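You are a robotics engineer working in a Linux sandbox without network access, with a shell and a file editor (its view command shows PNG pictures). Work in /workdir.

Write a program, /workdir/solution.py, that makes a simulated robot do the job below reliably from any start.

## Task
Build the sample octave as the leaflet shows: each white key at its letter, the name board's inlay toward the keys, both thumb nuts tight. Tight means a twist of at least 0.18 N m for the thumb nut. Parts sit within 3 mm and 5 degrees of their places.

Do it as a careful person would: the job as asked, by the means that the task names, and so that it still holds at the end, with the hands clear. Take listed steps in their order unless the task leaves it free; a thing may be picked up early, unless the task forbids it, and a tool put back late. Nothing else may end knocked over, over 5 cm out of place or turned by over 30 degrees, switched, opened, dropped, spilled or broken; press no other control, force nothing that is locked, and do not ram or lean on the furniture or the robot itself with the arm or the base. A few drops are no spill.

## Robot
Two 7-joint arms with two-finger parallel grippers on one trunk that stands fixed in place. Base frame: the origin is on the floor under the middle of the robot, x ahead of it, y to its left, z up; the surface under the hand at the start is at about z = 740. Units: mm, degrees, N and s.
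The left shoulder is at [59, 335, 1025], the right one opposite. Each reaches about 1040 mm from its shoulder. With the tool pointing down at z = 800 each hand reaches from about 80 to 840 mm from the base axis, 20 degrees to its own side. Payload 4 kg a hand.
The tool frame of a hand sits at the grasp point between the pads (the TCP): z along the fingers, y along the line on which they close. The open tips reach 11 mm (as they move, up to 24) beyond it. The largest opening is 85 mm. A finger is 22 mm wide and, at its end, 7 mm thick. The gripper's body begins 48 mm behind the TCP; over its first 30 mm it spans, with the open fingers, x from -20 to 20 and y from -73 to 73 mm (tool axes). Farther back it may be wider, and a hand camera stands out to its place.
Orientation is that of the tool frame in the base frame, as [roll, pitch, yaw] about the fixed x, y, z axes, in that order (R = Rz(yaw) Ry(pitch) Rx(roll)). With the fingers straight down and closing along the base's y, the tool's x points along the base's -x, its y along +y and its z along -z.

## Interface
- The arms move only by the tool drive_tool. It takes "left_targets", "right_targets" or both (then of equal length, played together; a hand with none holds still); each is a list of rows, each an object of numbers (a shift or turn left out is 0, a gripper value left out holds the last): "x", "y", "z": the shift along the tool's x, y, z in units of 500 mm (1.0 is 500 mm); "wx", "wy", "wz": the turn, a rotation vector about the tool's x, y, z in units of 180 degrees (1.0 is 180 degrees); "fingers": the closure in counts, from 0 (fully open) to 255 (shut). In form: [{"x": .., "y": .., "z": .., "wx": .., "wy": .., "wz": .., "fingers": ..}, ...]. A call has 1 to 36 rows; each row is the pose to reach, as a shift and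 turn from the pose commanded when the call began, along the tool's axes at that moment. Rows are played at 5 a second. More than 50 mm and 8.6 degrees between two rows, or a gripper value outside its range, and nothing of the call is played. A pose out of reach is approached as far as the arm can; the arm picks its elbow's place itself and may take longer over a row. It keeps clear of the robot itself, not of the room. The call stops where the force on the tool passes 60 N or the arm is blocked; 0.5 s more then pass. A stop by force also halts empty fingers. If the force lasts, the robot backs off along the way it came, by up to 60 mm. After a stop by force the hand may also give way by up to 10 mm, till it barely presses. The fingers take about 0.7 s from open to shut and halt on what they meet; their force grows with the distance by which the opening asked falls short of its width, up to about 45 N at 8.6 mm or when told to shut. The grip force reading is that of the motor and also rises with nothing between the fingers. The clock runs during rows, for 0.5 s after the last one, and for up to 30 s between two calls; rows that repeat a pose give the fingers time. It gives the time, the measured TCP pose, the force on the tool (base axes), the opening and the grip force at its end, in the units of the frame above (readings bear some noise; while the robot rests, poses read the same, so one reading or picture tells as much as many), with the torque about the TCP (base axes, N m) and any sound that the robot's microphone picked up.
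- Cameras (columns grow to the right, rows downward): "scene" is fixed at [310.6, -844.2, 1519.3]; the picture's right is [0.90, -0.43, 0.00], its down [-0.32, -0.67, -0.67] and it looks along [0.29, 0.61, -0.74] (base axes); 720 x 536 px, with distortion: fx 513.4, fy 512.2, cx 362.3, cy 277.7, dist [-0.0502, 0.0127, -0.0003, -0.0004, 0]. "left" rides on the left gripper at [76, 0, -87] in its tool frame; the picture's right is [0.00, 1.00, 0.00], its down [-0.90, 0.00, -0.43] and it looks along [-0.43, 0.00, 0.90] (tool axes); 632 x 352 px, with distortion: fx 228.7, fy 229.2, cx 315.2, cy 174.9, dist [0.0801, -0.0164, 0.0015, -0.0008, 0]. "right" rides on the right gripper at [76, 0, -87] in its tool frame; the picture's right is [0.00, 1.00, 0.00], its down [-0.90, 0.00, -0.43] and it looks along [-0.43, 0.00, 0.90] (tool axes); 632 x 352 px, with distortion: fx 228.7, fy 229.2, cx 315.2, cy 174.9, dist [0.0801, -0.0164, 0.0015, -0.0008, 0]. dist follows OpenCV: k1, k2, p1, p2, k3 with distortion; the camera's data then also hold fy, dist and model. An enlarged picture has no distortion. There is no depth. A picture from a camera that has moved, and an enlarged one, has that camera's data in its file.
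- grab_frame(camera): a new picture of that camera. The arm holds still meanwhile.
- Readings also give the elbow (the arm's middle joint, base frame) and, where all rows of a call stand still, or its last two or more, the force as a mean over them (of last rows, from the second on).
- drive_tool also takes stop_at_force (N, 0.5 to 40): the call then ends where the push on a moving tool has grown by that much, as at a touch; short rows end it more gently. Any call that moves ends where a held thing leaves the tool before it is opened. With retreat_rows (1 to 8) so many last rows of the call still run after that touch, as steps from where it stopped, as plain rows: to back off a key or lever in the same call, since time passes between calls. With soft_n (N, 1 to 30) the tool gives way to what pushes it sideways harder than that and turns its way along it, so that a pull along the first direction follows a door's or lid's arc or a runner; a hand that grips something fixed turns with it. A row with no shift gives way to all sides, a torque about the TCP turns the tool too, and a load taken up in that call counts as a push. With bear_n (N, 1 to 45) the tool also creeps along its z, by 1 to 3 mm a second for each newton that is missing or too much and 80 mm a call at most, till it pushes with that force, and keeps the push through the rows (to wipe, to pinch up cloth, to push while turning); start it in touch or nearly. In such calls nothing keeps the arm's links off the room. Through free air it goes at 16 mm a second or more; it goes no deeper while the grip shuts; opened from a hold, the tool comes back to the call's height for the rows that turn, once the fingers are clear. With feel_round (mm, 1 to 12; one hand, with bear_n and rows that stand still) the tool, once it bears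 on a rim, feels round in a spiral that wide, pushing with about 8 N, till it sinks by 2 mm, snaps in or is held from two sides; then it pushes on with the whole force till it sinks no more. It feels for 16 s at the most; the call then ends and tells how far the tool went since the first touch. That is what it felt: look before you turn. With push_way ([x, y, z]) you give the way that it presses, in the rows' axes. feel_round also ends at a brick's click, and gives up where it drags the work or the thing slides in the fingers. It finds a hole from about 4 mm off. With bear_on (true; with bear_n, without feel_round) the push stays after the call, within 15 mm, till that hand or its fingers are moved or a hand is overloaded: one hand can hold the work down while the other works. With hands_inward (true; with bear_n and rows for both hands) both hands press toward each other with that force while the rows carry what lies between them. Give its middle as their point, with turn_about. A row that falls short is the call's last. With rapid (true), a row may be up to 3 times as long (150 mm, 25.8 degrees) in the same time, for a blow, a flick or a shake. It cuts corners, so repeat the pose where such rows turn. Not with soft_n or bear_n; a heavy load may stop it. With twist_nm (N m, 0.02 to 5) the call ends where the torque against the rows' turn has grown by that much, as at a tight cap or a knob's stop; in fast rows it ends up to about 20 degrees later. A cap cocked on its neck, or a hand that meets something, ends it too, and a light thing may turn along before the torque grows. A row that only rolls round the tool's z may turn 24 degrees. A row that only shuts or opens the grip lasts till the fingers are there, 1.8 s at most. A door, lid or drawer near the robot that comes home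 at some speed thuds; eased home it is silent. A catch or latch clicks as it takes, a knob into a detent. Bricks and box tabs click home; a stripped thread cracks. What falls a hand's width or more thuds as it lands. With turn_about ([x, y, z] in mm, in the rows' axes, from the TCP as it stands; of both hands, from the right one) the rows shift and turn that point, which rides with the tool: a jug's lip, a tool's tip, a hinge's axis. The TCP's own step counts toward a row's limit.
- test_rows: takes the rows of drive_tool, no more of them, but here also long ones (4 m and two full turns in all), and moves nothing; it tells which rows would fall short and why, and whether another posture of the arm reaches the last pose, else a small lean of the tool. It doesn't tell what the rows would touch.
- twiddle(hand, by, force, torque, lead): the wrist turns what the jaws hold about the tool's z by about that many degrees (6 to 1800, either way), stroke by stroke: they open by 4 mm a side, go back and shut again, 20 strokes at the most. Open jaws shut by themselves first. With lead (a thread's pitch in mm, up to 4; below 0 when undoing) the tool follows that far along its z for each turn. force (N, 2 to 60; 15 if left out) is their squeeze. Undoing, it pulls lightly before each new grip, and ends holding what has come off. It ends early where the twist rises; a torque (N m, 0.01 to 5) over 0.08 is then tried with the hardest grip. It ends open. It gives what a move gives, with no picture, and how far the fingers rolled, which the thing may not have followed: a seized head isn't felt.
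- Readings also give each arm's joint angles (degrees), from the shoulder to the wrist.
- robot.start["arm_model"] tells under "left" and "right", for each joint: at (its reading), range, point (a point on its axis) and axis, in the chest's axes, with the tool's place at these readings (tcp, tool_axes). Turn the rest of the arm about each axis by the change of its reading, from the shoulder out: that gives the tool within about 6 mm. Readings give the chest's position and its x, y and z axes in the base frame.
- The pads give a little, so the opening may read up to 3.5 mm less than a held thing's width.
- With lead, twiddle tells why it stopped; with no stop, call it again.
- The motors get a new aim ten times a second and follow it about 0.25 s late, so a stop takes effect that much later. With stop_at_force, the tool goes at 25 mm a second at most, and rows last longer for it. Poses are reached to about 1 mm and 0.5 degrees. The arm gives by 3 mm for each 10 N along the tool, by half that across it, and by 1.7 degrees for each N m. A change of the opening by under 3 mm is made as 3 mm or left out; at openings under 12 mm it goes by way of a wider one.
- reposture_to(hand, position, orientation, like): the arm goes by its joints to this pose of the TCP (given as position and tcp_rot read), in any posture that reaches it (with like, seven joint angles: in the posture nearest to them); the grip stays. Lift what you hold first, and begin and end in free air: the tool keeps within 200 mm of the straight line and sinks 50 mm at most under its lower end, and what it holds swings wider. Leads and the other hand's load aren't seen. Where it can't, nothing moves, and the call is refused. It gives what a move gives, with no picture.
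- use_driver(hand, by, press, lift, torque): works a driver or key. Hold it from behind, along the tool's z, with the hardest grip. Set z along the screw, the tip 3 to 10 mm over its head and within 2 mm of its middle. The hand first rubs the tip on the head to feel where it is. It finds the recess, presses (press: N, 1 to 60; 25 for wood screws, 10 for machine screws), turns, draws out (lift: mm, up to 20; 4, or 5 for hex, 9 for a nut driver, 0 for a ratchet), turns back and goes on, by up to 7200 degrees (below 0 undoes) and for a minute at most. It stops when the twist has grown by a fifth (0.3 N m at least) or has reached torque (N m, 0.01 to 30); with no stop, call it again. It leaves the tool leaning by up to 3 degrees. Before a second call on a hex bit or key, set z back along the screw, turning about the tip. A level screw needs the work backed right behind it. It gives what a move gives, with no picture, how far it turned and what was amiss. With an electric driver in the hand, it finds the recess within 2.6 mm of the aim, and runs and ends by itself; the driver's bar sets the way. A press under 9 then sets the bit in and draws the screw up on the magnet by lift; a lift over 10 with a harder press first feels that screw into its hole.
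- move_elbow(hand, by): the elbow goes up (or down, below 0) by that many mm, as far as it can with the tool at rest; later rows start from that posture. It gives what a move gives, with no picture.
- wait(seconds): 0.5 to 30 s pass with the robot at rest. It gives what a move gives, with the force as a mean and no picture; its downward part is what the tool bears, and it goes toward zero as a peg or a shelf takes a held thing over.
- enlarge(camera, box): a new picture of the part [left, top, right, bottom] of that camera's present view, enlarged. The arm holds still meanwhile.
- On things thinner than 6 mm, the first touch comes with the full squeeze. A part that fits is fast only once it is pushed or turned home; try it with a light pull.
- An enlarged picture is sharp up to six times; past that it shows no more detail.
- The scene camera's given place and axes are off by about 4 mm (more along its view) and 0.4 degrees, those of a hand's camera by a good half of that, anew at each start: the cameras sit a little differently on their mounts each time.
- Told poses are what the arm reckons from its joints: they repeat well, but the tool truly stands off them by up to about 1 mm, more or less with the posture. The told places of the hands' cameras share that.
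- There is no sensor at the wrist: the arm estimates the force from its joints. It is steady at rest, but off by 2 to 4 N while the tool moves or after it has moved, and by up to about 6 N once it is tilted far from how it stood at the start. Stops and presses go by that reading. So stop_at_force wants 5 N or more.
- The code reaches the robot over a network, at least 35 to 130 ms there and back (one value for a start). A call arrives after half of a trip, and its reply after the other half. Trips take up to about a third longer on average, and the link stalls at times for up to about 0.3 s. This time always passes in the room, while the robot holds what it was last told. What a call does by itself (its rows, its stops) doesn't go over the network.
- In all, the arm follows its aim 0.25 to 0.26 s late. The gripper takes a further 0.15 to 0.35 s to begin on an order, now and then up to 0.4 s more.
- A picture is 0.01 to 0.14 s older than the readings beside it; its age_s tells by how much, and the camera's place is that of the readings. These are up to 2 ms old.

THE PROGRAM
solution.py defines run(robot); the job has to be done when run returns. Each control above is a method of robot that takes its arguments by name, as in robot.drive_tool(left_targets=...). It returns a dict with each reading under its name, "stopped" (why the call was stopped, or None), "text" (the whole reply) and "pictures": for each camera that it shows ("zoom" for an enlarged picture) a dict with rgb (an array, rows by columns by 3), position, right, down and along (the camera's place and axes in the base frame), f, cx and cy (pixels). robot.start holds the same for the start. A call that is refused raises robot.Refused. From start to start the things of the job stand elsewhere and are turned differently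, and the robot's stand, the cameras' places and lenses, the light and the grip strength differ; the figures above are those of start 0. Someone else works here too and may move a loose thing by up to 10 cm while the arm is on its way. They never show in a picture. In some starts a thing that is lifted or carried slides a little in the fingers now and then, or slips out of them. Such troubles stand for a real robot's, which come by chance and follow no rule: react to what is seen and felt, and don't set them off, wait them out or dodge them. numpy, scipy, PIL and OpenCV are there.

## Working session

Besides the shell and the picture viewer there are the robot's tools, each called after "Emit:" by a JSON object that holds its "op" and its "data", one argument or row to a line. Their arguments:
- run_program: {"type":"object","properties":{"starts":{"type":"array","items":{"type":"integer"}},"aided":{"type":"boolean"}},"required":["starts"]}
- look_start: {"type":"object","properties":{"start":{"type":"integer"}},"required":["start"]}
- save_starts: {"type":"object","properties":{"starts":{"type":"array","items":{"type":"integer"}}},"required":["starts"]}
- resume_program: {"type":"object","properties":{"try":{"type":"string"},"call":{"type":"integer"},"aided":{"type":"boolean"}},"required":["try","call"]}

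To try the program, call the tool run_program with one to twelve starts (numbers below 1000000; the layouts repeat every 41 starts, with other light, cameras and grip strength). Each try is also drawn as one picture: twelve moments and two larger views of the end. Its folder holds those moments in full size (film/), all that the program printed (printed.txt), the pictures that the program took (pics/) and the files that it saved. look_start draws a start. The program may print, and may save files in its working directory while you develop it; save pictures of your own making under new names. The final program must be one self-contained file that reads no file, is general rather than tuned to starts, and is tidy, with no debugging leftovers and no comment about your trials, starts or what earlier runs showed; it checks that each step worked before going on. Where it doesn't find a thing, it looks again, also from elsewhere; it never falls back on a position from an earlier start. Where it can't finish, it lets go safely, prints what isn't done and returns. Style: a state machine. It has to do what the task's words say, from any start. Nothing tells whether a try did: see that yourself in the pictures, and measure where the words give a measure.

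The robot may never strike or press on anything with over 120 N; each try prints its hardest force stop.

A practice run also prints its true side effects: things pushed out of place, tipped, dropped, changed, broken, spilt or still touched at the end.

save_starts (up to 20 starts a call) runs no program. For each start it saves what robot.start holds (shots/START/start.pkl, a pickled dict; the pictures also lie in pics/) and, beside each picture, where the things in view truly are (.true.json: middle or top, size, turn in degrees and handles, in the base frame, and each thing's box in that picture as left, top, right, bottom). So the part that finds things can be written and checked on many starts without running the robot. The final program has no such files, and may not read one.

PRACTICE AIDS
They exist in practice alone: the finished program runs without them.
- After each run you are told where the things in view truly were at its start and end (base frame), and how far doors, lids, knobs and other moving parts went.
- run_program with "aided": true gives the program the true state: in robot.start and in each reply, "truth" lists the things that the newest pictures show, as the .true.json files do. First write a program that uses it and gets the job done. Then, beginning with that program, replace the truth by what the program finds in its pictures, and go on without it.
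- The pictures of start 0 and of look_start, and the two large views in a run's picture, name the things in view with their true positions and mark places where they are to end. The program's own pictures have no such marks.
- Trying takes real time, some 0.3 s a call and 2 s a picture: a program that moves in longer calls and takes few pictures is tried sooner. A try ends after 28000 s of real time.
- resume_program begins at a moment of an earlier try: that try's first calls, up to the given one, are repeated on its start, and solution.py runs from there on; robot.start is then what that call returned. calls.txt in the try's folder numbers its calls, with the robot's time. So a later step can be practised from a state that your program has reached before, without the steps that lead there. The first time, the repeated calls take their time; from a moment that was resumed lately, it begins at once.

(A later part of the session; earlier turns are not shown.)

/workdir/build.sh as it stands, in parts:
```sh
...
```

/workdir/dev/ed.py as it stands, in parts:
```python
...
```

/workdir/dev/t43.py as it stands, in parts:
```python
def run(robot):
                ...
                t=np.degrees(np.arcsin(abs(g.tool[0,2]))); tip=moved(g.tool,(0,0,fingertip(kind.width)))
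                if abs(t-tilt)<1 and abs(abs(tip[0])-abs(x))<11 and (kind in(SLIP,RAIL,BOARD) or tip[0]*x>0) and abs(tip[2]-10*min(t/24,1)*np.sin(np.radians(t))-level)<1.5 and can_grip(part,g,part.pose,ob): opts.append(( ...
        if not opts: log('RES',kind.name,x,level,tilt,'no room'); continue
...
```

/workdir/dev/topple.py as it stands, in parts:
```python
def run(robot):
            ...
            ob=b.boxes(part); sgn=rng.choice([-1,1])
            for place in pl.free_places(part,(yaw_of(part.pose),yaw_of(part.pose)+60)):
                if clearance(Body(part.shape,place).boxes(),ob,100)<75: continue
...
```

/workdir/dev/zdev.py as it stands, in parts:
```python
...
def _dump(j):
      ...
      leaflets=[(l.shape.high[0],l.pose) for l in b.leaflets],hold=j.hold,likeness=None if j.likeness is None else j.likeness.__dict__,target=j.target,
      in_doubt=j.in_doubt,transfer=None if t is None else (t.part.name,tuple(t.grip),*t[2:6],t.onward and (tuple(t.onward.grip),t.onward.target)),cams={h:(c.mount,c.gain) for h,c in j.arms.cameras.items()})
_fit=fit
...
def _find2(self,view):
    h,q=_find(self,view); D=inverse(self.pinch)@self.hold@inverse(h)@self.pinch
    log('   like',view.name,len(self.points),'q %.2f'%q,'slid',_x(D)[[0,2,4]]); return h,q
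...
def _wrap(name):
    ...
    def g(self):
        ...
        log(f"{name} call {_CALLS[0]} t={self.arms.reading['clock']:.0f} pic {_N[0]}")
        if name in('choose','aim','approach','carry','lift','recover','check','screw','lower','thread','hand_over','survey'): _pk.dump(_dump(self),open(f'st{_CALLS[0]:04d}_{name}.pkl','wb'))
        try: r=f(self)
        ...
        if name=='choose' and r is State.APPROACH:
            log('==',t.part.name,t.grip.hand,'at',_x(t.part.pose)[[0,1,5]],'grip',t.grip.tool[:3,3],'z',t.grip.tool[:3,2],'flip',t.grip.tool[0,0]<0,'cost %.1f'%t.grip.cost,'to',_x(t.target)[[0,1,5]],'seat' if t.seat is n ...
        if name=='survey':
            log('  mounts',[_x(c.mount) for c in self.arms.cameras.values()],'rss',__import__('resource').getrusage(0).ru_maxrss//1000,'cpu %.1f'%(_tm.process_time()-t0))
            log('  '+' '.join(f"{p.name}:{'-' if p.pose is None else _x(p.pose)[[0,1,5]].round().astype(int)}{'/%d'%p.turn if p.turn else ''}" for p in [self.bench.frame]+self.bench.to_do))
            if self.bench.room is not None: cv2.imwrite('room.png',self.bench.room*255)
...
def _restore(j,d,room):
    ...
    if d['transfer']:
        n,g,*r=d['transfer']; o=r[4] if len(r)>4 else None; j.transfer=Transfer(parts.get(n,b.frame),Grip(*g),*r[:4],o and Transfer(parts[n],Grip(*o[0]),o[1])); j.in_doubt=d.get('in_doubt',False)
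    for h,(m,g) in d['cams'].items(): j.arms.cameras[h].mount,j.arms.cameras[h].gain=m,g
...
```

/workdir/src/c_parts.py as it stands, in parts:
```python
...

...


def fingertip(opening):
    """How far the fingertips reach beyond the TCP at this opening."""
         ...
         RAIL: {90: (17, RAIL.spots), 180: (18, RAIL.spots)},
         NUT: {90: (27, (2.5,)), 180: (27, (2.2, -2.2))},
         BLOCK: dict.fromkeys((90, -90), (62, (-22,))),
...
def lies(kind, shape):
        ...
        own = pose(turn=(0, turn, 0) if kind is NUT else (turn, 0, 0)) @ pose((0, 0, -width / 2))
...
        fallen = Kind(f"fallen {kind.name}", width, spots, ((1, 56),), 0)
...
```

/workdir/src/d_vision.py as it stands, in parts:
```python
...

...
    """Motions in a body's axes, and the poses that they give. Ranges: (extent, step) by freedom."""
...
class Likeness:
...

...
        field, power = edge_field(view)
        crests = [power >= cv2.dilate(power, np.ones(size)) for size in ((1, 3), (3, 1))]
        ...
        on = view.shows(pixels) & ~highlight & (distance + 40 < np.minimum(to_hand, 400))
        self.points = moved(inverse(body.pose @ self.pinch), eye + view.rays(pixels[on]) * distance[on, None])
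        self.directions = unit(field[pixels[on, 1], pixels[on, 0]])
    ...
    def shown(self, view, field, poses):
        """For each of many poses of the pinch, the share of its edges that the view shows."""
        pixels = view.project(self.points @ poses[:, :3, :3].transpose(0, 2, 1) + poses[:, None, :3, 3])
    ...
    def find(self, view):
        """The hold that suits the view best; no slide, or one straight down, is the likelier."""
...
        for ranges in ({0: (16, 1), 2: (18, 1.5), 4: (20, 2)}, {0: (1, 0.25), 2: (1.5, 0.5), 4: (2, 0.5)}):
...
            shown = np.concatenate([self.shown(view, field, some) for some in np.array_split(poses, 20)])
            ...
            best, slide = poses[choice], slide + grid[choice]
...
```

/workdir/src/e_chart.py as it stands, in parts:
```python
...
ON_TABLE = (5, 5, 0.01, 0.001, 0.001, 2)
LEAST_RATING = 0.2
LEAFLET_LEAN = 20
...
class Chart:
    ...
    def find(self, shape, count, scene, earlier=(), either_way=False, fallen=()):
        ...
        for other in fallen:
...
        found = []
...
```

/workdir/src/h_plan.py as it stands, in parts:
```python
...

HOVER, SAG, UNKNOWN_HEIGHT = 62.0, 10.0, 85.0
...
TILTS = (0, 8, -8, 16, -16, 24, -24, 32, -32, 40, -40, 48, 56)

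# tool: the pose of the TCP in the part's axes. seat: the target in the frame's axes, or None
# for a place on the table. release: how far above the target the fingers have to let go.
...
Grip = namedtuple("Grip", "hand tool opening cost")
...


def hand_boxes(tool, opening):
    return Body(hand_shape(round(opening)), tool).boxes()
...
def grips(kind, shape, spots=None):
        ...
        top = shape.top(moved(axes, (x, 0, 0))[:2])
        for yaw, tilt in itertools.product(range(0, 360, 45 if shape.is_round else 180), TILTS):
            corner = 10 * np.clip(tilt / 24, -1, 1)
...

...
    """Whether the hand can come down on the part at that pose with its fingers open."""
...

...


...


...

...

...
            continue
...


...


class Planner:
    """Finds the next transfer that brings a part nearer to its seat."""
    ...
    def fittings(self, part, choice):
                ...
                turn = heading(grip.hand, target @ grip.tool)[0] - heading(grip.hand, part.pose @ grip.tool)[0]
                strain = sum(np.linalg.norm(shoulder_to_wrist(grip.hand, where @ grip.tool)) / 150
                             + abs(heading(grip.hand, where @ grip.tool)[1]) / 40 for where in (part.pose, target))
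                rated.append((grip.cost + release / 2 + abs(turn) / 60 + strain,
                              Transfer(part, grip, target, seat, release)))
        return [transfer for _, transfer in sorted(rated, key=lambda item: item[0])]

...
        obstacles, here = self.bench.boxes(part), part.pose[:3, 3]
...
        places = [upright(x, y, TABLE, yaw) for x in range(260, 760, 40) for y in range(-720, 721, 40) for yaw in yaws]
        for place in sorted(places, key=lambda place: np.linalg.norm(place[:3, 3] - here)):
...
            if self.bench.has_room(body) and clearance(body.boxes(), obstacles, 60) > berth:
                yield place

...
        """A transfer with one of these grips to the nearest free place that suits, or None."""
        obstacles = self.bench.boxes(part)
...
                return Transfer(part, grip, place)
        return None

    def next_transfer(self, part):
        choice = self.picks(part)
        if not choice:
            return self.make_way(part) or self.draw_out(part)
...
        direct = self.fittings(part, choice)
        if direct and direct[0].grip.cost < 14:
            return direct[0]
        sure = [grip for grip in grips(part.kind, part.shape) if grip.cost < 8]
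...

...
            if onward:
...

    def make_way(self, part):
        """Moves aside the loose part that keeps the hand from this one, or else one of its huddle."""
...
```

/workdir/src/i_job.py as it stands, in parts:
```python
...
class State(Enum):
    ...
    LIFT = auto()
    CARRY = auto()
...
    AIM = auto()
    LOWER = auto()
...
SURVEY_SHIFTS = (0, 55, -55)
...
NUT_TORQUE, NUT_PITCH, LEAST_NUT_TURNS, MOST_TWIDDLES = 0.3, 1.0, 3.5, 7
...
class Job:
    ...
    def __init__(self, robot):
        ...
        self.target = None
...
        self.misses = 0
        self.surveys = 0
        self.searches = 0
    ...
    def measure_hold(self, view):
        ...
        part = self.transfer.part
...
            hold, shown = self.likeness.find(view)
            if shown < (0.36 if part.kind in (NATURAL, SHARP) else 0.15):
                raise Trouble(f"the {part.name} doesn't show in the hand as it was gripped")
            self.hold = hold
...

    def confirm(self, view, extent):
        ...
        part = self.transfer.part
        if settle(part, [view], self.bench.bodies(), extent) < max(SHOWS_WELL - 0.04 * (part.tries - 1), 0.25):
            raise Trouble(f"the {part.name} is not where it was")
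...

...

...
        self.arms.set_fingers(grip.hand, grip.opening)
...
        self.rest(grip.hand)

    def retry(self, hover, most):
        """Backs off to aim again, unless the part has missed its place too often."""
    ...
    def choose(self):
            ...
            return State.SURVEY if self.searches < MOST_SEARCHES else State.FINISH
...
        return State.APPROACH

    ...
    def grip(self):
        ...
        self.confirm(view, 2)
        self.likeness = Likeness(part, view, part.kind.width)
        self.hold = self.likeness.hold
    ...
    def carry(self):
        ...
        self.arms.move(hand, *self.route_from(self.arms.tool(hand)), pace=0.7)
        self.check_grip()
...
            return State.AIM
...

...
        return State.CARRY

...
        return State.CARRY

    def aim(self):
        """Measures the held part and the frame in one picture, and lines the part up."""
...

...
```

```bash
cd /workdir; cp -r src /tmp/src_lies; cat > /tmp/e1.py <<'EOF'
exec(open('/workdir/dev/ed.py').read())
# geometry / parts
sub(P,'''def fingertip(opening):''','''def lowest(shape, where):
    return min(np.vstack([lower, upper])[:, 2].min() for lower, upper, _ in placed(shape, where))


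def fingertip(opening):''')
sub(P,"own = raised(own, -Shape(placed(shape, own)).low[:, 2].min())","own = raised(own, -lowest(shape, own))")
sub(P,"NUT: {90: (27, (2.5, -9.5)), 180","NUT: {90: (27, (2.5,)), 180")
# likeness in the axes of the pinch
between(V,'''    def __init__(self, body, view, pinch):''','''        field, power = edge_field(view)''','''    def __init__(self, body, view, width):
        self.hold = inverse(body.pose) @ view.tool
        self.pinch = upright(*moved(self.hold, (0, 0, fingertip(width) - 5)), yaw_of(self.hold))
''')
sub(V,"self.points = moved(inverse(body.pose), eye + view.rays","self.points = moved(inverse(body.pose @ self.pinch), eye + view.rays")
sub(V,'"""For each of many poses of the part, the share','"""For each of many poses of the pinch, the share')
sub(V,'''        field, unmoved = edge_field(view)[0], view.tool @ inverse(self.hold)
        best, slide = unmoved, np.zeros(6)
''','''        field, slide = edge_field(view)[0], np.zeros(6)
        best = view.tool @ inverse(self.hold) @ self.pinch
''')
sub(V,"grid, poses = pose_grid(best, ranges, self.pinch)","grid, poses = pose_grid(best, ranges)")
sub(V,"def pose_grid(where, ranges, pivot):","def pose_grid(where, ranges, pivot=(0, 0, 0)):")
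sub(V,"return inverse(best) @ view.tool, shown[choice]","return self.pinch @ inverse(best) @ view.tool, shown[choice]")
sub(Z,"D=inverse(pose(self.pinch))@self.hold@inverse(h)@pose(self.pinch)","D=inverse(self.pinch)@self.hold@inverse(h)@self.pinch")
# chart
sub(C,"LEAST_RATING, FALLEN_ODDS = 0.2, 0.8","LEAST_RATING = 0.2")
sub(C,"rated += [(FALLEN_ODDS * rating, body) for rating, body in self.rate(other, 0, scene, (), True)]","rated += self.rate(other, 0, scene, (), True)")
between(B,"\n    def other_way_up",None,"")
# planner
between(L,"# tool: the pose of the TCP","def hand_boxes",'''# tool: the pose of the TCP in the part's axes. seat: the target in the frame's axes, or None
# for a place on the table. release: how far above the target the fingers have to let go.
# drawn: whether the part slides there on the table. onward: for a fallen part, whose target is
# in the air, the transfer from there to the table, in the axes of its better lie.
Grip = namedtuple("Grip", "hand tool opening cost")
Transfer = namedtuple("Transfer", "part grip target seat release drawn onward", defaults=(None, 0, False, None))


''')
sub(L,"HOVER, SAG, UNKNOWN_HEIGHT = 62.0, 10.0, 85.0\n","HOVER, SAG, UNKNOWN_HEIGHT = 62.0, 10.0, 85.0\nMEETING, BACK_OFF = (540, 0, 950), 80.0\n")
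sub(L,"45 if kind is NUT else 180","45 if shape.is_round else 180")
s=open(L).read().replace("can_grip(part, ","can_grip("); open(L,'w').write(s)
sub(L,'''class Planner:''','''def backed_off(tool):
    return tool @ pose((0, 0, -BACK_OFF))


def tumbles(nut, grip):
    """The ways for one hand to turn a fallen nut by leaning over: its target, and the grip from then on."""
    for spin in range(0, 360, 45):
        tool = nut.better_lie().own @ upright(0, 0, 0, spin) @ inverse(nut.own) @ grip.tool
        if abs(tool[2, 1]) < 0.01 and tool[2, 2] < -0.55 and lowest(hand_shape(nut.kind.width), tool) > 0.5:
            yield raised(nut.pose, HOVER), grip._replace(tool=tool)


def hand_overs(part, grip):
    """The ways to turn a long fallen part by handing it over: its target, and the other hand's grip."""
    better = part.better_lie()

    def can_meet(hand, tool):
        return tool[2, 2] < -0.3 and reaches(hand, tool) and reaches(hand, backed_off(tool))

    for pitch, yaw in itertools.product((0, 15, -15, 30, -30), (0, 180)):
        turned = (pose(MEETING, (0, pitch, 0)) @ pose(turn=(45 * SIDE[grip.hand], 0, 0))
                  @ upright(0, 0, 0, yaw) @ pose(-better.shape.middle))
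        target = turned @ better.own @ inverse(part.own)
        if not can_meet(grip.hand, target @ grip.tool):
            continue
        first = hand_boxes(target @ grip.tool, grip.opening)
        for second in grips(better.kind, better.shape):
            tool = turned @ second.tool
            if (second.hand != grip.hand and second.cost < 20 and can_meet(second.hand, tool)
                    and clearance(hand_boxes(tool, second.opening), first) > 8):
                yield target, second


def quarter_turn(part, grip):
    """The best way to turn a fallen part towards upright from this grip, or None."""
    return next((tumbles if part.is_nut else hand_overs)(part, grip), None)


class Planner:''')
between(L,"    def free_places(","    def make_way(",'''    def free_places(self, part, shape, yaws):
        """Places on the table with room for the part in that shape, the nearest first."""
        obstacles, here = self.bench.boxes(part), part.pose[:3, 3]
        berth = 20 + shape.high[:, 2].max() / 3
        places = [upright(x, y, TABLE, yaw) for x in range(260, 760, 40) for y in range(-720, 721, 40) for yaw in yaws]
        for place in sorted(places, key=lambda place: np.linalg.norm(place[:3, 3] - here)):
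            body = Body(shape, place)
            if self.bench.has_room(body) and clearance(body.boxes(), obstacles, 60) > berth:
                yield place

    def set_down(self, part, choice, yaws, suits=None, shape=None):
        """A transfer with one of these grips to the nearest free place that suits, or None."""
        obstacles = self.bench.boxes(part)
        for place in self.free_places(part, shape or part.shape, yaws):
            grip = next((grip for grip in choice if can_grip(grip, place, obstacles)), None)
            if grip is not None and (suits is None or suits(place)):
                return Transfer(part, grip, place)
        return None

    def next_transfer(self, part):
        choice = self.picks(part)
        if not choice:
            return self.make_way(part) or self.draw_out(part)
        if part.turn:
            return self.righting(part, choice)
        direct = self.fittings(part, choice)
        if direct and direct[0].grip.cost < 14:
            return direct[0]
        sure = [grip for grip in grips(part.kind, part.shape) if grip.cost < 8]
        wanted = [transfer.grip for transfer in self.fittings(part, sure)]
        return self.by_way_of_table(part, choice, wanted) or (direct[0] if direct else None)

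    def righting(self, part, choice):
        """Turns a fallen part a quarter turn towards upright, or first takes it where that can be done."""
        ways = ((grip, quarter_turn(part, grip)) for grip in choice)
        for grip, (target, second) in itertools.islice((way for way in ways if way[1]), 6):
            yaws = yaw_of(target @ grip.tool) - yaw_of(second.tool) + np.array([0, 45, -45, 90, -90])
            onward = self.set_down(part, [second], yaws, shape=part.better_lie().shape)
            if onward:
                return Transfer(part, grip, target, onward=onward)
        wanted = (grip for grip in grips(part.kind, part.shape) if quarter_turn(part, grip))
        return self.by_way_of_table(part, choice, wanted)

    def by_way_of_table(self, part, choice, wanted):
        """Sets the part down where it can be taken anew with one of the grips that are wanted."""
        obstacles, wanted = self.bench.boxes(part), list(itertools.islice(wanted, 60))
        own, final = yaw_of(part.pose), yaw_of(self.bench.frame.pose @ part.seats[0])
        return self.set_down(part, choice[:90], (own, final, final + 90, final - 90, final + 180),
                             lambda place: any(can_grip(grip, place, obstacles) for grip in wanted))

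''')
# job
sub(J,"    CARRY = auto()\n","    CARRY = auto()\n    TUMBLE = auto()\n    HAND_OVER = auto()\n")
sub(J,"MOST_TRIES, MOST_SURVEYS, MOST_SEARCHES = 8, 30, 3","MOST_TRIES, MOST_SURVEYS, MOST_SEARCHES = 12, 30, 3")
sub(J,"        self.misses = 0\n        self.surveys","        self.in_doubt = False\n        self.misses = 0\n        self.surveys")
sub(J,'''        hold, shown = self.likeness.find(view)
        if shown < (0.36 if part.kind in (NATURAL, SHARP) else 0.15):
            raise Trouble(f"the {part.name} doesn't show in the hand as it was gripped")
        self.hold = hold
        return Body(part.shape, view.tool @ inverse(hold))
''','''        if self.likeness is not None:
            hold, shown = self.likeness.find(view)
            if shown < (0.36 if part.kind in (NATURAL, SHARP) else 0.15):
                raise Trouble(f"the {part.name} doesn't show in the hand as it was gripped")
            self.hold = hold
        return Body(part.shape, view.tool @ inverse(self.hold))
''')
sub(J,"< SHOWS_WELL - 0.04 * (part.tries - 1):","< max(SHOWS_WELL - 0.04 * (part.tries - 1), 0.25):")
sub(J,'''    def retry(self, hover, most):''','''    def go_onward(self, hold):
        """From here on the fallen part counts as being in its better lie, and belongs at its new place."""
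        part, onward = self.transfer.part, self.transfer.onward
        part.lay(part.better_lie().turn)
        part.pose = onward.target.copy()
        self.transfer, self.hold, self.likeness = onward, hold, None

    def withdraw(self, grip):
        """Takes a hand off the part that the other hand holds."""
        self.arms.set_fingers(grip.hand, grip.opening)
        self.arms.move(grip.hand, backed_off(self.arms.tool(grip.hand)), pace=0.4)
        self.rest(grip.hand)

    def retry(self, hover, most):''')
sub(J,"        self.misses = self.searches = 0\n","        self.misses, self.searches, self.in_doubt = 0, 0, False\n")
sub(J,"Likeness(part, view, moved(grip.tool, (0, 0, fingertip(part.kind.width) - 5)))","Likeness(part, view, part.kind.width)")
sub(J,'''        self.check_grip()
        return State.AIM

''','''        self.check_grip()
        if self.transfer.onward is None:
            return State.AIM
        return State.TUMBLE if self.transfer.part.is_nut else State.HAND_OVER

    def tumble(self):
        """The hand keeps its grip on a fallen nut, and leans over the other way as it carries on."""
        self.go_onward(self.transfer.onward.grip.tool @ inverse(self.transfer.grip.tool) @ self.hold)
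        return State.CARRY

    def hand_over(self):
        """The other hand takes a long fallen part from the side that belongs on top."""
        part, first = self.transfer[:2]
        second, better = self.transfer.onward.grip, part.better_lie()
        held = self.measure_hold(self.arms.look(first.hand))
        goal = held.pose @ part.own @ inverse(better.own) @ second.tool
        self.go(second.hand, backed_off(goal), second.opening)
        if self.arms.feel(second.hand, goal, 8) < 2.5:
            self.arms.set_fingers(second.hand, 0)
        if abs(self.arms.opening(second.hand) - better.kind.width) > 3.5:
            self.withdraw(second)
            raise Trouble(f"the {second.hand} hand did not get the {part.name}")
        self.go_onward(second.tool)
        self.in_doubt = True
        self.withdraw(first)
        return State.CARRY

''')
sub(J,"return State.RECOVER if self.misses else State.CHOOSE","return State.RECOVER if self.in_doubt else State.CHOOSE")
sub(J,"self.transfer, self.misses = Transfer(part, grip, part.pose), 1","self.transfer, self.misses, self.in_doubt = Transfer(part, grip, part.pose), 0, True")
sub(Z,"transfer=None if t is None else (t.part.name,tuple(t.grip),*t[2:]),","in_doubt=j.in_doubt,transfer=None if t is None else (t.part.name,tuple(t.grip),*t[2:6],t.onward and (tuple(t.onward.grip),t.onward.target)),")
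sub(Z,"j.transfer=Transfer(parts.get(n,b.frame),Grip(*g),*r)","o=r[4] if len(r)>4 else None; j.transfer=Transfer(parts.get(n,b.frame),Grip(*g),*r[:4],o and Transfer(parts[n],Grip(*o[0]),o[1])); j.in_doubt=d.get('in_doubt',False)")
sub(Z,"'cpu %.1f'%(_tm.process_time()-t0))\n        if name=='survey'","'cpu %.1f'%(_tm.process_time()-t0),*(['turn',t.part.turn,t.onward.grip.hand,t.onward.grip.tool[:3,3],t.onward.grip.tool[:3,2],'to',_x(t.onward.target)[[0,1,5]]] if t.onward else []))\n        if name=='survey'")
sub(Z,"'lower','thread')","'lower','thread','hand_over','survey')")
EOF
python3 /tmp/e1.py && ./build.sh && grep -n "can_grip" src/*.py
cat > dev/right.py <<'EOF'
"""planner check for fallen parts on recorded benches"""
exec(open('/workdir/dev/kit.py').read())
def desc(t):
    if t is None: return 'NONE'
    T=t.part.pose@t.grip.tool
    s=f"{t.part.name}/{t.part.turn} {t.grip.hand} spot {t.grip.tool[:3,3].round()} z {T[:3,2].round(2)} op {t.grip.opening:.0f} -> {'seat' if t.seat is not None else 'drawn' if t.drawn else xyyaw(t.target).round()}"
    if t.onward: o=t.onward; s+=f" | {o.grip.hand} spot {o.grip.tool[:3,3].round()} z {(o.target@o.grip.tool)[:3,2].round(2)} -> {xyyaw(o.target).round()}"
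    return s
def chain(b,part,show=True):
    pl=Planner(b)
    for k in range(8):
        t0=time.process_time(); t=pl.next_transfer(part)
        if show: print('   ',desc(t),'%.1fs'%(time.process_time()-t0),flush=True)
        if t is None: return None
        if t.seat is not None: return k
        if t.onward: t.part.lay(t.part.better_lie().turn); t.part.pose=t.onward.target
        else: t.part.pose=t.target
if __name__=='__main__':
  for a in sys.argv[1:]:
    f=pickle.load(open(f'/tmp/fall_{a}.pkl','rb')); st=pickle.load(open(glob.glob(f'/workdir/runs/{a}/st*_survey.pkl')[0],'rb')); st.update(f)
    for n in [n for n,t in f['turns'].items() if t]:
        b=bench_of(st); b.room=f['room']; print(a,n,xyyaw(b.parts[n].pose).round())
        chain(b,b.parts[n])
EOF
ls /tmp/fall_*; python3 dev/right.py 030_start82 030_start83 030_start86 030_start88 030_start89
```

```text
1895 solution.py
src/h_plan.py:43:def can_grip(grip, where, obstacles):
src/h_plan.py:107:        return [grip for grip in grips(part.kind, part.shape) if can_grip(grip, part.pose, obstacles)]
src/h_plan.py:137:            grip = next((grip for grip in choice if can_grip(grip, place, obstacles)), None)
src/h_plan.py:171:                             lambda place: any(can_grip(grip, place, obstacles) for grip in wanted))
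src/h_plan.py:197:            if not can_grip(askew, part.pose, everything):
src/h_plan.py:206:                    if any(can_grip(second, target, others) for second in plain if second.cost < 16):
/tmp/fall_030_start82.pkl
/tmp/fall_030_start83.pkl
/tmp/fall_030_start84.pkl
/tmp/fall_030_start85.pkl
/tmp/fall_030_start86.pkl
/tmp/fall_030_start88.pkl
/tmp/fall_030_start89.pkl
030_start82 right thumb nut [ 764. -574.  740.   76.]
    right thumb nut/90 right spot [ 6. -0. 26.] z [ 0.01 -0.53 -0.85] op 85 -> drawn 0.1s
    right thumb nut/90 right spot [10.  0. 25.] z [ 0.02 -0.64 -0.77] op 41 -> [ 765. -574.  802.   91.] | right spot [-11.   0.  23.] z [-0.02  0.77 -0.64] -> [ 380. -560.  740.   91.] 0.2s
    right thumb nut/0 right spot [ 0.  0. 27.] z [ 0.  0. -1.] op 41 -> seat 0.4s
030_start83 right thumb nut [ 275. -365.  740.    2.]
    right thumb nut/180 left spot [ 7.  5. 25.] z [-0.44 -0.47 -0.77] op 41 -> [ 275. -365.  802.    2.] | left spot [-24.  -2.  23.] z [ 0.77  0.03 -0.64] -> [ 380. -320.  740.    2.] 0.4s
    right thumb nut/90 right spot [ 2.  0. 24.] z [ 0.  0. -1.] op 41 -> [ 380. -320.  740.   91.] 0.2s
    right thumb nut/90 right spot [10.  0. 25.] z [ 0.01 -0.64 -0.77] op 41 -> [ 380. -320.  802.   91.] | right spot [-11.   0.  23.] z [-0.01  0.77 -0.64] -> [ 380. -280.  740.   91.] 0.2s
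    NONE 2.2s
030_start86 name board [ 770.  352.  740. -172.]
    name board/90 left spot [65.  0. 22.] z [ 0.  0. -1.] op 59 -> [539.  -3. 948.   0.] | right spot [15.  0. 46.] z [ 0.  0. -1.] -> [420. 240. 740. 135.] 0.3s
    name board/0 right spot [15.  0. 46.] z [ 0.  0. -1.] op 22 -> seat 0.5s
030_start88 right thumb nut [ 838. -518.  740.  180.]
    right thumb nut/180 right spot [ 7.  5. 25.] z [ 0.46  0.45 -0.77] op 41 -> [ 838. -518.  802.  180.] | right spot [-24.  -2.  23.] z [-0.   -0.77 -0.64] -> [ 420. -520.  740.  -90.] 0.4s
    right thumb nut/90 right spot [10.  0. 25.] z [ 0.    0.64 -0.77] op 41 -> [ 420. -520.  802.  -90.] | right spot [-11.   0.  23.] z [-0.   -0.77 -0.64] -> [ 420. -520.  740.  -90.] 0.2s
    NONE 2.3s
030_start88 name board [ 892.  425.  740. -159.]
    name board/90 left spot [-12.  -0.  24.] z [ 0.49  0.19 -0.85] op 59 -> [420. 560. 740.  91.] 0.9s
    name board/90 left spot [15.  0. 22.] z [ 0.  0. -1.] op 59 -> [540.  -3. 947.   0.] | right spot [-40.   0.  46.] z [ 0.  0. -1.] -> [300. 360. 740.  45.] 0.6s
    name board/0 right spot [15.  0. 47.] z [ 0.19  0.19 -0.96] op 22 -> seat 0.2s
030_start89 stop rail [ 279. -332.  740. -136.]
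    stop rail/180 left spot [25.  0. 25.] z [-0.1  -0.1  -0.99] op 32 -> [540.  -5. 945.   0.] | right spot [-25.   0.  25.] z [-0.01  0.14 -0.99] -> [ 340. -360.  740.   96.] 0.3s
    stop rail/90 left spot [50.  0. 25.] z [ 0.  0. -1.] op 31 -> [537.  -7. 945.   0.] | right spot [-25.   0.  27.] z [ 0.  0. -1.] -> [ 380. -360.  740.  -45.] 0.3s
    stop rail/0 right spot [25.  0. 27.] z [-0.1   0.1  -0.99] op 32 -> seat 0.2s
030_start89 bass key block [357. 700. 740.  -7.]
    bass key block/-90 left spot [-22.   0.  19.] z [ 0. -0. -1.] op 76 -> [529.  -4. 931. 180.] | right spot [22.  0. 63.] z [ 0.14 -0.   -0.99] -> [300. 160. 740. 180.] 0.4s
    bass key block/0 right spot [22.  0. 63.] z [ 0.  0. -1.] op 51 -> seat 0.6s
030_start89 name board [ 376.  582.  740. -163.]
    name board/90 left spot [15.  0. 22.] z [-0. -0. -1.] op 59 -> [539.  -3. 948.   0.] | right spot [-40.   0.  46.] z [ 0.  0. -1.] -> [420. 280. 740.  90.] 0.3s
    name board/0 left spot [15.  0. 46.] z [ 0.  0. -1.] op 22 -> seat 0.6s
```

```bash
cd /workdir; cat > /tmp/e2.py <<'EOF'
exec(open('/workdir/dev/ed.py').read())
between(L,"    def free_places(","    def next_transfer(",'''    def free_places(self, body, yaws, obstacles):
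        """Places on the table with room for the body, the nearest first."""
        berth = 20 + body.shape.high[:, 2].max() / 3
        places = [upright(x, y, TABLE, yaw) for x in range(260, 760, 40) for y in range(-720, 721, 40) for yaw in yaws]
        for place in sorted(places, key=lambda place: np.linalg.norm((place - body.pose)[:3, 3])):
            there = Body(body.shape, place)
            if self.bench.has_room(there) and clearance(there.boxes(), obstacles, 60) > berth:
                yield place

    def set_down(self, part, choice, yaws, suits=None, turned=None):
        """A transfer of the part, or of its `turned` body, with one of these grips to a place that suits."""
        obstacles = self.bench.boxes(part)
        for place in self.free_places(turned or part, yaws, obstacles):
            grip = next((grip for grip in choice if can_grip(grip, place, obstacles)), None)
            if grip is not None and (suits is None or suits(place)):
                return Transfer(part, grip, place)
        return None

''')
sub(L,"onward = self.set_down(part, [second], yaws, shape=part.better_lie().shape)","onward = self.set_down(part, [second], yaws, turned=Body(part.better_lie().shape, target))")
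sub(L,'''        ways = ((grip, quarter_turn(part, grip)) for grip in choice)
        for grip, (target, second) in itertools.islice((way for way in ways if way[1]), 6):
''','''        choice = sorted(choice, key=lambda grip: grip.cost + strain(grip, part.pose))
        for grip in itertools.islice((grip for grip in choice if quarter_turn(part, grip)), 6):
            target, second = quarter_turn(part, grip)
''')
sub(L,'''                strain = sum(np.linalg.norm(shoulder_to_wrist(grip.hand, where @ grip.tool)) / 150
                             + abs(heading(grip.hand, where @ grip.tool)[1]) / 40 for where in (part.pose, target))
                rated.append((grip.cost + release / 2 + abs(turn) / 60 + strain,
                              Transfer(part, grip, target, seat, release)))
''','''                cost = grip.cost + release / 2 + abs(turn) / 60 + strain(grip, part.pose) + strain(grip, target)
                rated.append((cost, Transfer(part, grip, target, seat, release)))
''')
sub(L,'''def can_grip(''','''def strain(grip, where):
    """How awkward the grip is for its arm, as a cost."""
    tool = where @ grip.tool
    return np.linalg.norm(shoulder_to_wrist(grip.hand, tool)) / 150 + abs(heading(grip.hand, tool)[1]) / 40


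def can_grip(''')
sub('/workdir/dev/topple.py',"pl.free_places(part,(yaw_of(part.pose),yaw_of(part.pose)+60))","pl.free_places(part,(yaw_of(part.pose),yaw_of(part.pose)+60),ob)")
EOF
python3 /tmp/e2.py && ./build.sh && python3 dev/right.py 030_start82 030_start83 030_start86 030_start88
cat > dev/tright.py <<'EOF'
def run(robot):
    import os,glob
    path=glob.glob(f'/workdir/runs/{TRY}/st*_survey.pkl')[0]; d=_pk.load(open(path,'rb')); f=_pk.load(open(f'/tmp/fall_{TRY}.pkl','rb')); d.update(f)
    j=Job(robot); _J[0]=j; _restore(j,d,f['room']); b=j.bench; cv2.imwrite('room.png',b.room*255)
    _CALLS[0]=int(os.path.basename(path)[2:6]); _N[0]=500
    j.arms.call('wait',seconds=0.5); b.frame.tries=99
    by={p.name:p for p in b.to_do}; todo=list(ORDER); _choose=Job.choose
    def choose(self):
        while todo and (by[todo[0].rstrip('!')] not in b.to_do or (not todo[0].endswith('!') and by[todo[0]].pose is not None and not by[todo[0]].turn)): log('RES done',todo.pop(0))
        if not todo: return State.FINISH
        p=by[todo[0].rstrip('!')]; b.to_do.remove(p); b.to_do.insert(0,p)
        return _choose(self)
    Job.choose=choose
    j.run(State.CHOOSE)
    cv2.imwrite('scene.png',j.arms.call('enlarge',camera='scene',box=[180,60,720,400])['pictures']['zoom']['rgb'][:,:,::-1])
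EOF
cat > /tmp/o.py <<'EOF'
TRY='030_start88'; ORDER=['right thumb nut','bass key block!','treble key block!','name board!']
EOF
./build.sh /tmp/o.py dev/zdev.py dev/tright.py
```

```text
1899 solution.py
030_start82 right thumb nut [ 764. -574.  740.   76.]
    right thumb nut/90 right spot [ 6. -0. 26.] z [ 0.01 -0.53 -0.85] op 85 -> drawn 0.1s
    right thumb nut/90 right spot [10.  0. 25.] z [ 0.02 -0.64 -0.77] op 41 -> [ 765. -574.  802.   91.] | right spot [-11.   0.  23.] z [-0.02  0.77 -0.64] -> [ 380. -560.  740.   91.] 0.2s
    right thumb nut/0 right spot [ 0.  0. 27.] z [ 0.  0. -1.] op 41 -> seat 0.4s
030_start83 right thumb nut [ 275. -365.  740.    2.]
    right thumb nut/180 right spot [ 7. -5. 25.] z [-0.47  0.44 -0.77] op 41 -> [ 275. -365.  802.    2.] | right spot [-24.   2.  23.] z [ 0.03 -0.77 -0.64] -> [ 260. -360.  740.  -88.] 0.3s
    right thumb nut/90 right spot [10.  0. 25.] z [-0.02  0.64 -0.77] op 41 -> [ 260. -360.  802.  -88.] | right spot [-11.   0.  23.] z [-0.52 -0.56 -0.64] -> [ 260. -400.  740. -133.] 0.1s
    NONE 1.9s
030_start86 name board [ 770.  352.  740. -172.]
    name board/90 left spot [65.  0. 22.] z [ 0.  0. -1.] op 59 -> [539.  -3. 948.   0.] | right spot [15.  0. 46.] z [ 0.  0. -1.] -> [380.   0. 740. -90.] 0.2s
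    name board/0 right spot [15.  0. 46.] z [ 0.  0. -1.] op 22 -> seat 0.6s
030_start88 right thumb nut [ 838. -518.  740.  180.]
    right thumb nut/180 right spot [10. -7. 24.] z [ 0.52 -0.53 -0.67] op 41 -> [ 838. -518.  802.  180.] | right spot [-22.   2.  26.] z [ 0.    0.67 -0.74] -> [ 420. -520.  740.   90.] 0.4s
    right thumb nut/90 right spot [10.  0. 25.] z [-0.   -0.64 -0.77] op 41 -> [ 420. -520.  802.   90.] | right spot [-11.   0.  23.] z [ 0.    0.77 -0.64] -> [ 420. -520.  740.   90.] 0.2s
    NONE 2.2s
030_start88 name board [ 892.  425.  740. -159.]
    name board/90 left spot [-12.  -0.  24.] z [ 0.49  0.19 -0.85] op 59 -> [420. 560. 740.  91.] 0.8s
    name board/90 left spot [15.  0. 22.] z [ 0.  0. -1.] op 59 -> [540.  -3. 947.   0.] | right spot [-40.   0.  46.] z [ 0.  0. -1.] -> [380.   0. 740.  90.] 0.6s
    name board/0 right spot [15.  0. 46.] z [ 0.  0. -1.] op 22 -> seat 0.5s
2013 solution.py
```

Emit:
{"op": "resume_program", "data": {
  "try": "030_start88",
  "call": 128
}}

```text
start 88: the program ran to its end; ended at 711 s after 310 calls; force stops 0; side effects: none; picture: runs/031_start88/film.png
truly, at the start (base frame, mm): sample key frame middle [644.0, -56.0, 783.0], turned -89.0 degrees; natural key middle [618.0, 189.0, 755.0], turned -90.0 degrees; sharp key middle [666.0, 152.0, 759.0], turned -90.0 degrees; natural key middle [584.0, -222.0, 755.0], turned -91.0 degrees; sharp key middle [675.0, -278.0, 759.0], turned -93.0 degrees; natural key middle [635.0, -451.0, 755.0], turned -91.0 degrees; natural key middle [633.0, -384.0, 755.0], turned -90.0 degrees; sharp key middle [637.0, 246.0, 759.0], turned -92.0 degrees; natural key middle [672.0, 111.0, 755.0], turned -91.0 degrees; sharp key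 middle [666.0, -417.0, 759.0], turned -90.0 degrees; natural key middle [640.0, 289.0, 755.0], turned -90.0 degrees; sharp key middle [626.0, 334.0, 759.0], turned -88.0 degrees; natural key middle [626.0, -327.0, 755.0], turned -87.0 degrees; bass key block middle [535.0, 398.0, 784.0], turned -98.0 degrees; treble key block middle [564.0, -520.0, 784.0], turned -87.0 degrees; key slip middle [594.0, 462.0, 757.0], turned 3.0 degrees
truly, at the end (base frame, mm): sample key frame middle [644.0, -56.0, 783.0], turned -89.0 degrees; natural key middle [617.0, 190.0, 755.0], turned -91.0 degrees; sharp key middle [666.0, 152.0, 759.0], turned -90.0 degrees; natural key middle [584.0, -222.0, 755.0], turned -91.0 degrees; sharp key middle [670.0, -277.0, 759.0], turned -93.0 degrees; natural key middle [635.0, -451.0, 755.0], turned -91.0 degrees; natural key middle [633.0, -384.0, 755.0], turned -90.0 degrees; sharp key middle [637.0, 246.0, 759.0], turned -92.0 degrees; natural key middle [670.0, 111.0, 755.0], turned -91.0 degrees; sharp key middle [661.0, -416.0, 759.0], turned -90.0 degrees; natural key middle [640.0, 289.0, 755.0], turned -90.0 degrees; sharp key middle [626.0, 334.0, 759.0], turned -88.0 degrees; natural key middle [626.0, -327.0, 755.0], turned -87.0 degrees; bass key block middle [562.0, 45.0, 800.0], turned -89.0 degrees; treble key block middle [566.0, -160.0, 800.0], turned -89.0 degrees; key slip middle [598.0, 462.0, 757.0], turned 3.0 degrees
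('Not done:', 'right thumb nut, key C, key D, key E, sharp 1
```

```bash
cd /workdir; cut -c1-230 runs/031_start88/log.txt | grep -v "^   fit .* 1 q" | head -150
```

```text
choose call 129 t=226 pic 500
== right thumb nut right at [ 837.95 -517.72  179.93] grip [ 9.7 -7.5 24. ] z [-0.53  0.53 -0.67] flip True cost 16.0 to [ 837.95 -517.72  179.93] table 0 cpu 0.5 turn 180 right [-22.4    1.56  26.16] [ 0.67 -0.   -0.74] to [ 420.
approach call 129 t=226 pic 500
   fit v501 3 q 1.00 [-0.25 -1.23 -0.    0.    0.    0.35]
grip call 131 t=230 pic 501
   feel from [ 0.99  0.91 62.8 ] [-1.    0.    0.99] to [-0.21 -0.49  0.5 ] [0.04 0.   0.06] F [-0.6 -2.2 -1.2] w 41.2
   fit v502 3 q 0.92 [ 0.83  0.09 -0.    0.    0.    0.33]
   hold [ 0.63  1.61 -0.7   0.05 -0.05 -0.66] w 25.2 J [18.4, 72.4, 44.6, 71.3, -15.5, 11.7, -43.4]
lift call 134 t=235 pic 502
   like v503 177 q 0.80 slid [-0.  0.  0.]
carry call 137 t=237 pic 503
tumble call 138 t=239 pic 503
carry call 138 t=239 pic 503
aim call 140 t=245 pic 503
lower call 144 t=249 pic 505
   feel from [ 0.48 -0.5  11.75] [0.28 0.   0.19] to [-0.32 -0.    0.55] [-0.15 -0.01 -0.18] F [-2.   1.8  3.6] w 25.2
release call 145 t=250 pic 505
choose call 147 t=253 pic 505
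== right thumb nut right at [ 420.   -520.     89.93] grip [ 9.8   0.   25.25] z [-0.64  0.   -0.77] flip False cost 14.3 to [ 420.   -520.     89.93] table 0 cpu 0.2 turn 90 right [-11.25   0.    23.3 ] [ 0.77  0.   -0.64] to [ 4
approach call 147 t=253 pic 505
   fit v506 3 q 0.72 [-0.12  0.19 -0.    0.    0.    0.24]
grip call 150 t=260 pic 506
   feel from [-0.42 -1.78 61.35] [-1.15 -0.4  -1.24] to [0.28 0.22 0.55] [ 0.06  0.3  -0.17] F [-0.2 -2.2 -0.5] w 41.2
   fit v507 3 q 0.59 [ 1.34 -0.21 -0.   -0.    0.   -0.24]
   hold [ 0.89  0.15 -0.5  -0.15  0.3   1.66] w 25.2 J [15.1, 47.7, 17.0, 122.4, 63.0, 30.7, 24.9]
lift call 153 t=265 pic 507
   like v508 197 q 0.56 slid [ 0. -0.  0.]
carry call 156 t=267 pic 508
tumble call 157 t=269 pic 508
carry call 157 t=269 pic 508
aim call 158 t=274 pic 508
lower call 160 t=275 pic 509
   call 161 drive_tool stopped in row 5 (right hand): the force on the tool changed by as much as was asked; the 
   feel from [-0.16  0.   12.33] [0.08 0.23 0.17] to [-0.56  0.3   5.43] [-0.11  0.22 -0.08] F [-0.2  1.7  2. ] w 25.2
aim call 162 t=277 pic 509
lower call 164 t=278 pic 510
   call 165 drive_tool stopped in row 5 (right hand): the force on the tool changed by as much as was asked; the 
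   feel from [ 0.14 -0.1  12.03] [ 0.16 -0.17  0.12] to [-0.06  0.5   5.63] [ 0.16 -0.17  0.12] F [-1.   0.9  2.2] w 25.2
  TROUBLE the right thumb nut doesn't go home
lower: the right thumb nut doesn't go home
recover call 166 t=281 pic 510
carry call 166 t=281 pic 510
aim call 167 t=282 pic 510
lower call 169 t=283 pic 511
   call 170 drive_tool stopped in row 5 (right hand): the force on the tool changed by as much as was asked; the 
   feel from [-0.26  0.5  12.73] [-0.11  0.22 -0.08] to [-0.16  1.    5.53] [0.23 0.13 0.05] F [-2.1  0.9  2.3] w 25.2
aim call 171 t=286 pic 511
lower call 173 t=287 pic 512
   call 174 drive_tool stopped in row 5 (right hand): the force on the tool changed by as much as was asked; the 
   feel from [-0.26 -0.4  12.13] [ 0.13 -0.07  0.06] to [-0.26  0.    5.53] [-0.21  0.02 -0.08] F [-0.7  0.1  2.2] w 25.2
  TROUBLE the right thumb nut doesn't go home
lower: the right thumb nut doesn't go home
recover call 175 t=289 pic 512
   feel from [0.  0.  9.1] [-0.  0. -0.] to [ 0.3 -0.4  2.2] [-0.15  0.09 -0.13] F [-2.1  0.1  5.2] w 25.2
survey call 179 t=300 pic 512
  mounts [array([ 77.57,   1.86, -88.92, -20.05, -19.94,  88.26]), array([ 76.  ,   0.84, -87.6 , -20.03, -20.01,  88.52])] rss 351 cpu 115.1
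  frame:[475 -59   1] right thumb nut:[ 762 -514   -1] key C:[630 194   1] key D:[ 597 -222   -1] key E:[ 648 -456   -2] sharp 1:[ 676 -277   -3] sharp 2:[ 666 -416    0] key F:[ 645 -378    2] key G:[683 113  -1] key A:[653 288  
RES done right thumb nut
choose call 227 t=332 pic 544
== bass key block left at [536.13 398.47  -7.62] grip [22.    0.   63.17] z [ 0.  0. -1.] flip False cost 0.0 to [561.54  45.58   1.15] seat 0 cpu 0.1
approach call 227 t=332 pic 544
   fit v545 6 q 0.88 [ 0.08  0.59 -0.    0.   -0.   -1.07]
grip call 230 t=369 pic 545
   feel from [-0.28 -0.91 62.33] [-0.2  -0.2  -0.19] to [0.32 0.39 0.13] [ 0.3  -0.   -0.08] F [0.3 0.  2.7] w 50.8
   fit v546 6 q 0.74 [-0.63  0.53 -0.    0.    0.   -0.17]
   hold [-1.04  0.19 -0.34 -0.2  -0.   -0.26] w 36.8 J [7.6, 43.6, 24.6, 94.1, -22.7, 47.2, 34.1]
lift call 233 t=375 pic 546
   like v547 685 q 0.70 slid [-0. -0.  0.]
carry call 236 t=378 pic 547
aim call 237 t=382 pic 547
   like v548 685 q 0.68 slid [ 0. -0.  0.]
   fit v548 64 q 0.91 [-0.31  0.49  1.58 -0.   -0.02  0.01]
   like v549 685 q 0.68 slid [-0. -0. -0.]
   fit v549 64 q 0.91 [-0.04  1.74  1.03  0.03 -0.06 -0.05]
lower call 241 t=386 pic 549
   off 242 left 8 [0.59 0.36 2.99] [-0.03  0.04 -0.23] F [0.0, 0.8, 5.0] J [41.8, 52.7, 27.5, 70.7, -24.3, 62.2, -13.9]
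   feel from [ 0.09 -0.64 28.39] [-0.23  0.04 -0.23] to [0.59 0.36 2.99] [-0.03  0.04 -0.23] F [0.  0.8 5. ] w 36.8
release call 242 t=389 pic 549
check call 244 t=393 pic 549
   fit v550 64 q 0.75 [ 0.13  0.44  1.53 -0.02 -0.03  0.06]
   fit v550 6 q 0.92 [ 0.94 -0.29 -2.66  0.03  0.16 -0.01]
   shown bass key block [ 0.93 -0.29 -0.13  0.    0.14 -0.01]
RES done bass key block!
choose call 246 t=396 pic 550
== treble key block right at [ 583.18 -519.11  -10.02] grip [22.    0.   63.17] z [ 0.  0. -1.] flip False cost 0.0 to [ 565.5  -160.28    1.17] seat 0 cpu 0.2
approach call 246 t=396 pic 550
   fit v551 6 q 0.43 [ 0.48 -0.21 -0.    0.   -0.    0.04]
  TROUBLE the treble key block is not where it was
approach: the treble key block is not where it was
recover call 249 t=402 pic 551
survey call 252 t=409 pic 551
  mounts [array([ 77.57,   1.86, -88.92, -20.05, -19.94,  88.26]), array([ 76.  ,   0.84, -87.6 , -20.03, -20.01,  88.52])] rss 403 cpu 135.9
  frame:[475 -59   1] treble key block:[ 583 -519  -10] right thumb nut:[ 762 -514   -2] key C:[630 194   1] key D:[ 597 -222   -1] key E:[ 648 -456   -1] sharp 1:[ 675 -277   -3] sharp 2:[ 666 -416    0] key F:[ 645 -378    2] ke
choose call 300 t=441 pic 583
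== treble key block right at [ 583.45 -518.9   -10.21] grip [22.    0.   63.17] z [ 0.  0. -1.] flip False cost 0.0 to [ 565.77 -160.07    1.15] seat 0 cpu 0.2
approach call 300 t=441 pic 583
   fit v584 6 q 0.98 [ 0.1  -0.44 -0.   -0.   -0.    0.09]
grip call 304 t=481 pic 584
   feel from [ 1.27  1.12 61.34] [-0.   -0.2  -0.12] to [0.07 0.12 0.14] [-0.   -0.2  -0.12] F [-0.4  0.2  0.5] w 50.4
   fit v585 6 q 0.98 [-0.52 -0.06 -0.   -0.    0.    0.12]
   hold [-0.37 -0.04 -0.51  0.   -0.2  -0.  ] w 36.8 J [-31.9, 52.9, -24.2, 74.5, 22.8, 57.5, -6.1]
lift call 307 t=486 pic 585
   like v586 849 q 0.68 slid [ 0. -0.  0.]
carry call 310 t=490 pic 586
aim call 311 t=494 pic 586
   like v587 849 q 0.63 slid [ 0. -0.  0.]
   fit v587 70 q 0.92 [-0.33 -1.6   1.61  0.08  0.02 -0.03]
   like v588 849 q 0.64 slid [ 0. -0.  0.]
   fit v588 70 q 0.94 [ 0.05 -1.49  1.67  0.08  0.02 -0.04]
lower call 315 t=500 pic 588
   feel from [ 0.14 -0.17 28.6 ] [-0.18  0.02 -0.03] to [ 0.34 -0.07  2.1 ] [ 0.12  0.22 -0.13] F [-0.9 -1.6  1.5] w 36.8
release call 316 t=502 pic 588
check call 318 t=506 pic 588
   fit v589 70 q 0.88 [-1.24  0.62  1.42  0.07  0.04 -0.11]
   fit v589 6 q 1.00 [ 0.55  0.13 -1.15 -0.01 -0.07  0.03]
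   shown treble key block [ 0.56  0.11  1.09  0.06 -0.03  0.03]
RES done treble key block!
choose call 320 t=509 pic 589
== name board left at [ 892.75  424.68 -158.95] grip [-34.03  -0.    23.67] z [-0.64  0.   -0.77] flip True cost 22.3 to [420.   440.    90.97] table 0 cpu 0.8
approach call 320 t=509 pic 589
   fit v590 2 q 0.63 [-0.91 -1.07 -0.   -0.   -0.   -1.12]
grip call 324 t=521 pic 590
   feel from [-0.08 -3.28 63.73] [-0.16  0.   -0.05] to [ 0.62  0.42 -0.37] [-0.16  0.   -0.05] F [-1.6  0.5  2.2] w 59.2
   fit v591 2 q 0.61 [-0.    0.5  -0.   -0.   -0.   -0.57]
   hold [ 0.96  0.85 -0.13 -0.   -0.5   0.56] w 44.0 J [-0.1, 72.9, 9.6, 45.6, 10.8, 23.8, -29.5]
lift call 327 t=526 pic 591
   like v592 631 q 0.73 slid [-0. -0. -0.]
carry call 330 t=530 pic 592
aim call 332 t=536 pic 592
   like v593 631 q 0.67 slid [0. 0. 0.]
   like v594 631 q 0.64 slid [ 0. -0.  0.]
lower call 336 t=541 pic 594
   feel from [ 1.2   0.38 12.5 ] [-0.27 -0.2   0.08] to [-0.7  -0.12  1.6 ] [ 0.26  0.2  -0.07] F [-1.2  2.4  6.8] w 44.0
release call 337 t=543 pic 594
choose call 339 t=546 pic 594
== name board left at [420.   440.    90.97] grip [15.   0.  22.2] z [ 0.  0. -1.] flip False cost 0.0 to [540.    -2.72   0.  ] table 0 cpu 0.8 turn 90 right [-40.    0.   46.2] [ 0.  0. -1.] to [380.   0.  90.]
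approach call 339 t=546 pic 594
   fit v595 2 q 0.70 [-0.91 -0.01 -0.   -0.   -0.    0.13]
grip call 343 t=558 pic 595
   feel from [-0.4   0.01 61.9 ] [0.1 0.2 0.3] to [ 0.3  -0.49 -0.3 ] [-0.1 -0.   0.1] F [-2.1  1.7  2.5] w 59.2
   fit v596 2 q 0.67 [-0.74 -0.22 -0.   -0.    0.    0.11]
   hold [-0.34  0.08  0.1   0.1  -0.    0.21] w 44.0 J [-18.5, 37.2, 1.4, 119.1, -2.1, 23.6, -69.5]
lift call 346 t=563 pic 596
   like v597 1017 q 0.78 slid [0. 0. 0.]
carry call 349 t=565 pic 597
hand_over call 350 t=572 pic 597
   like v598 1017 q 0.70 slid [-0. -0. -0.]
   feel from [  1.75 -57.23  57.11] [ 0.1  -0.07  0.42] to [-0.05  0.57  0.21] [-0.2   0.07  0.14] F [ 0.5 -0.2  0.2] w 22.4
carry call 358 t=593 pic 598
aim call 359 t=598 pic 598
```

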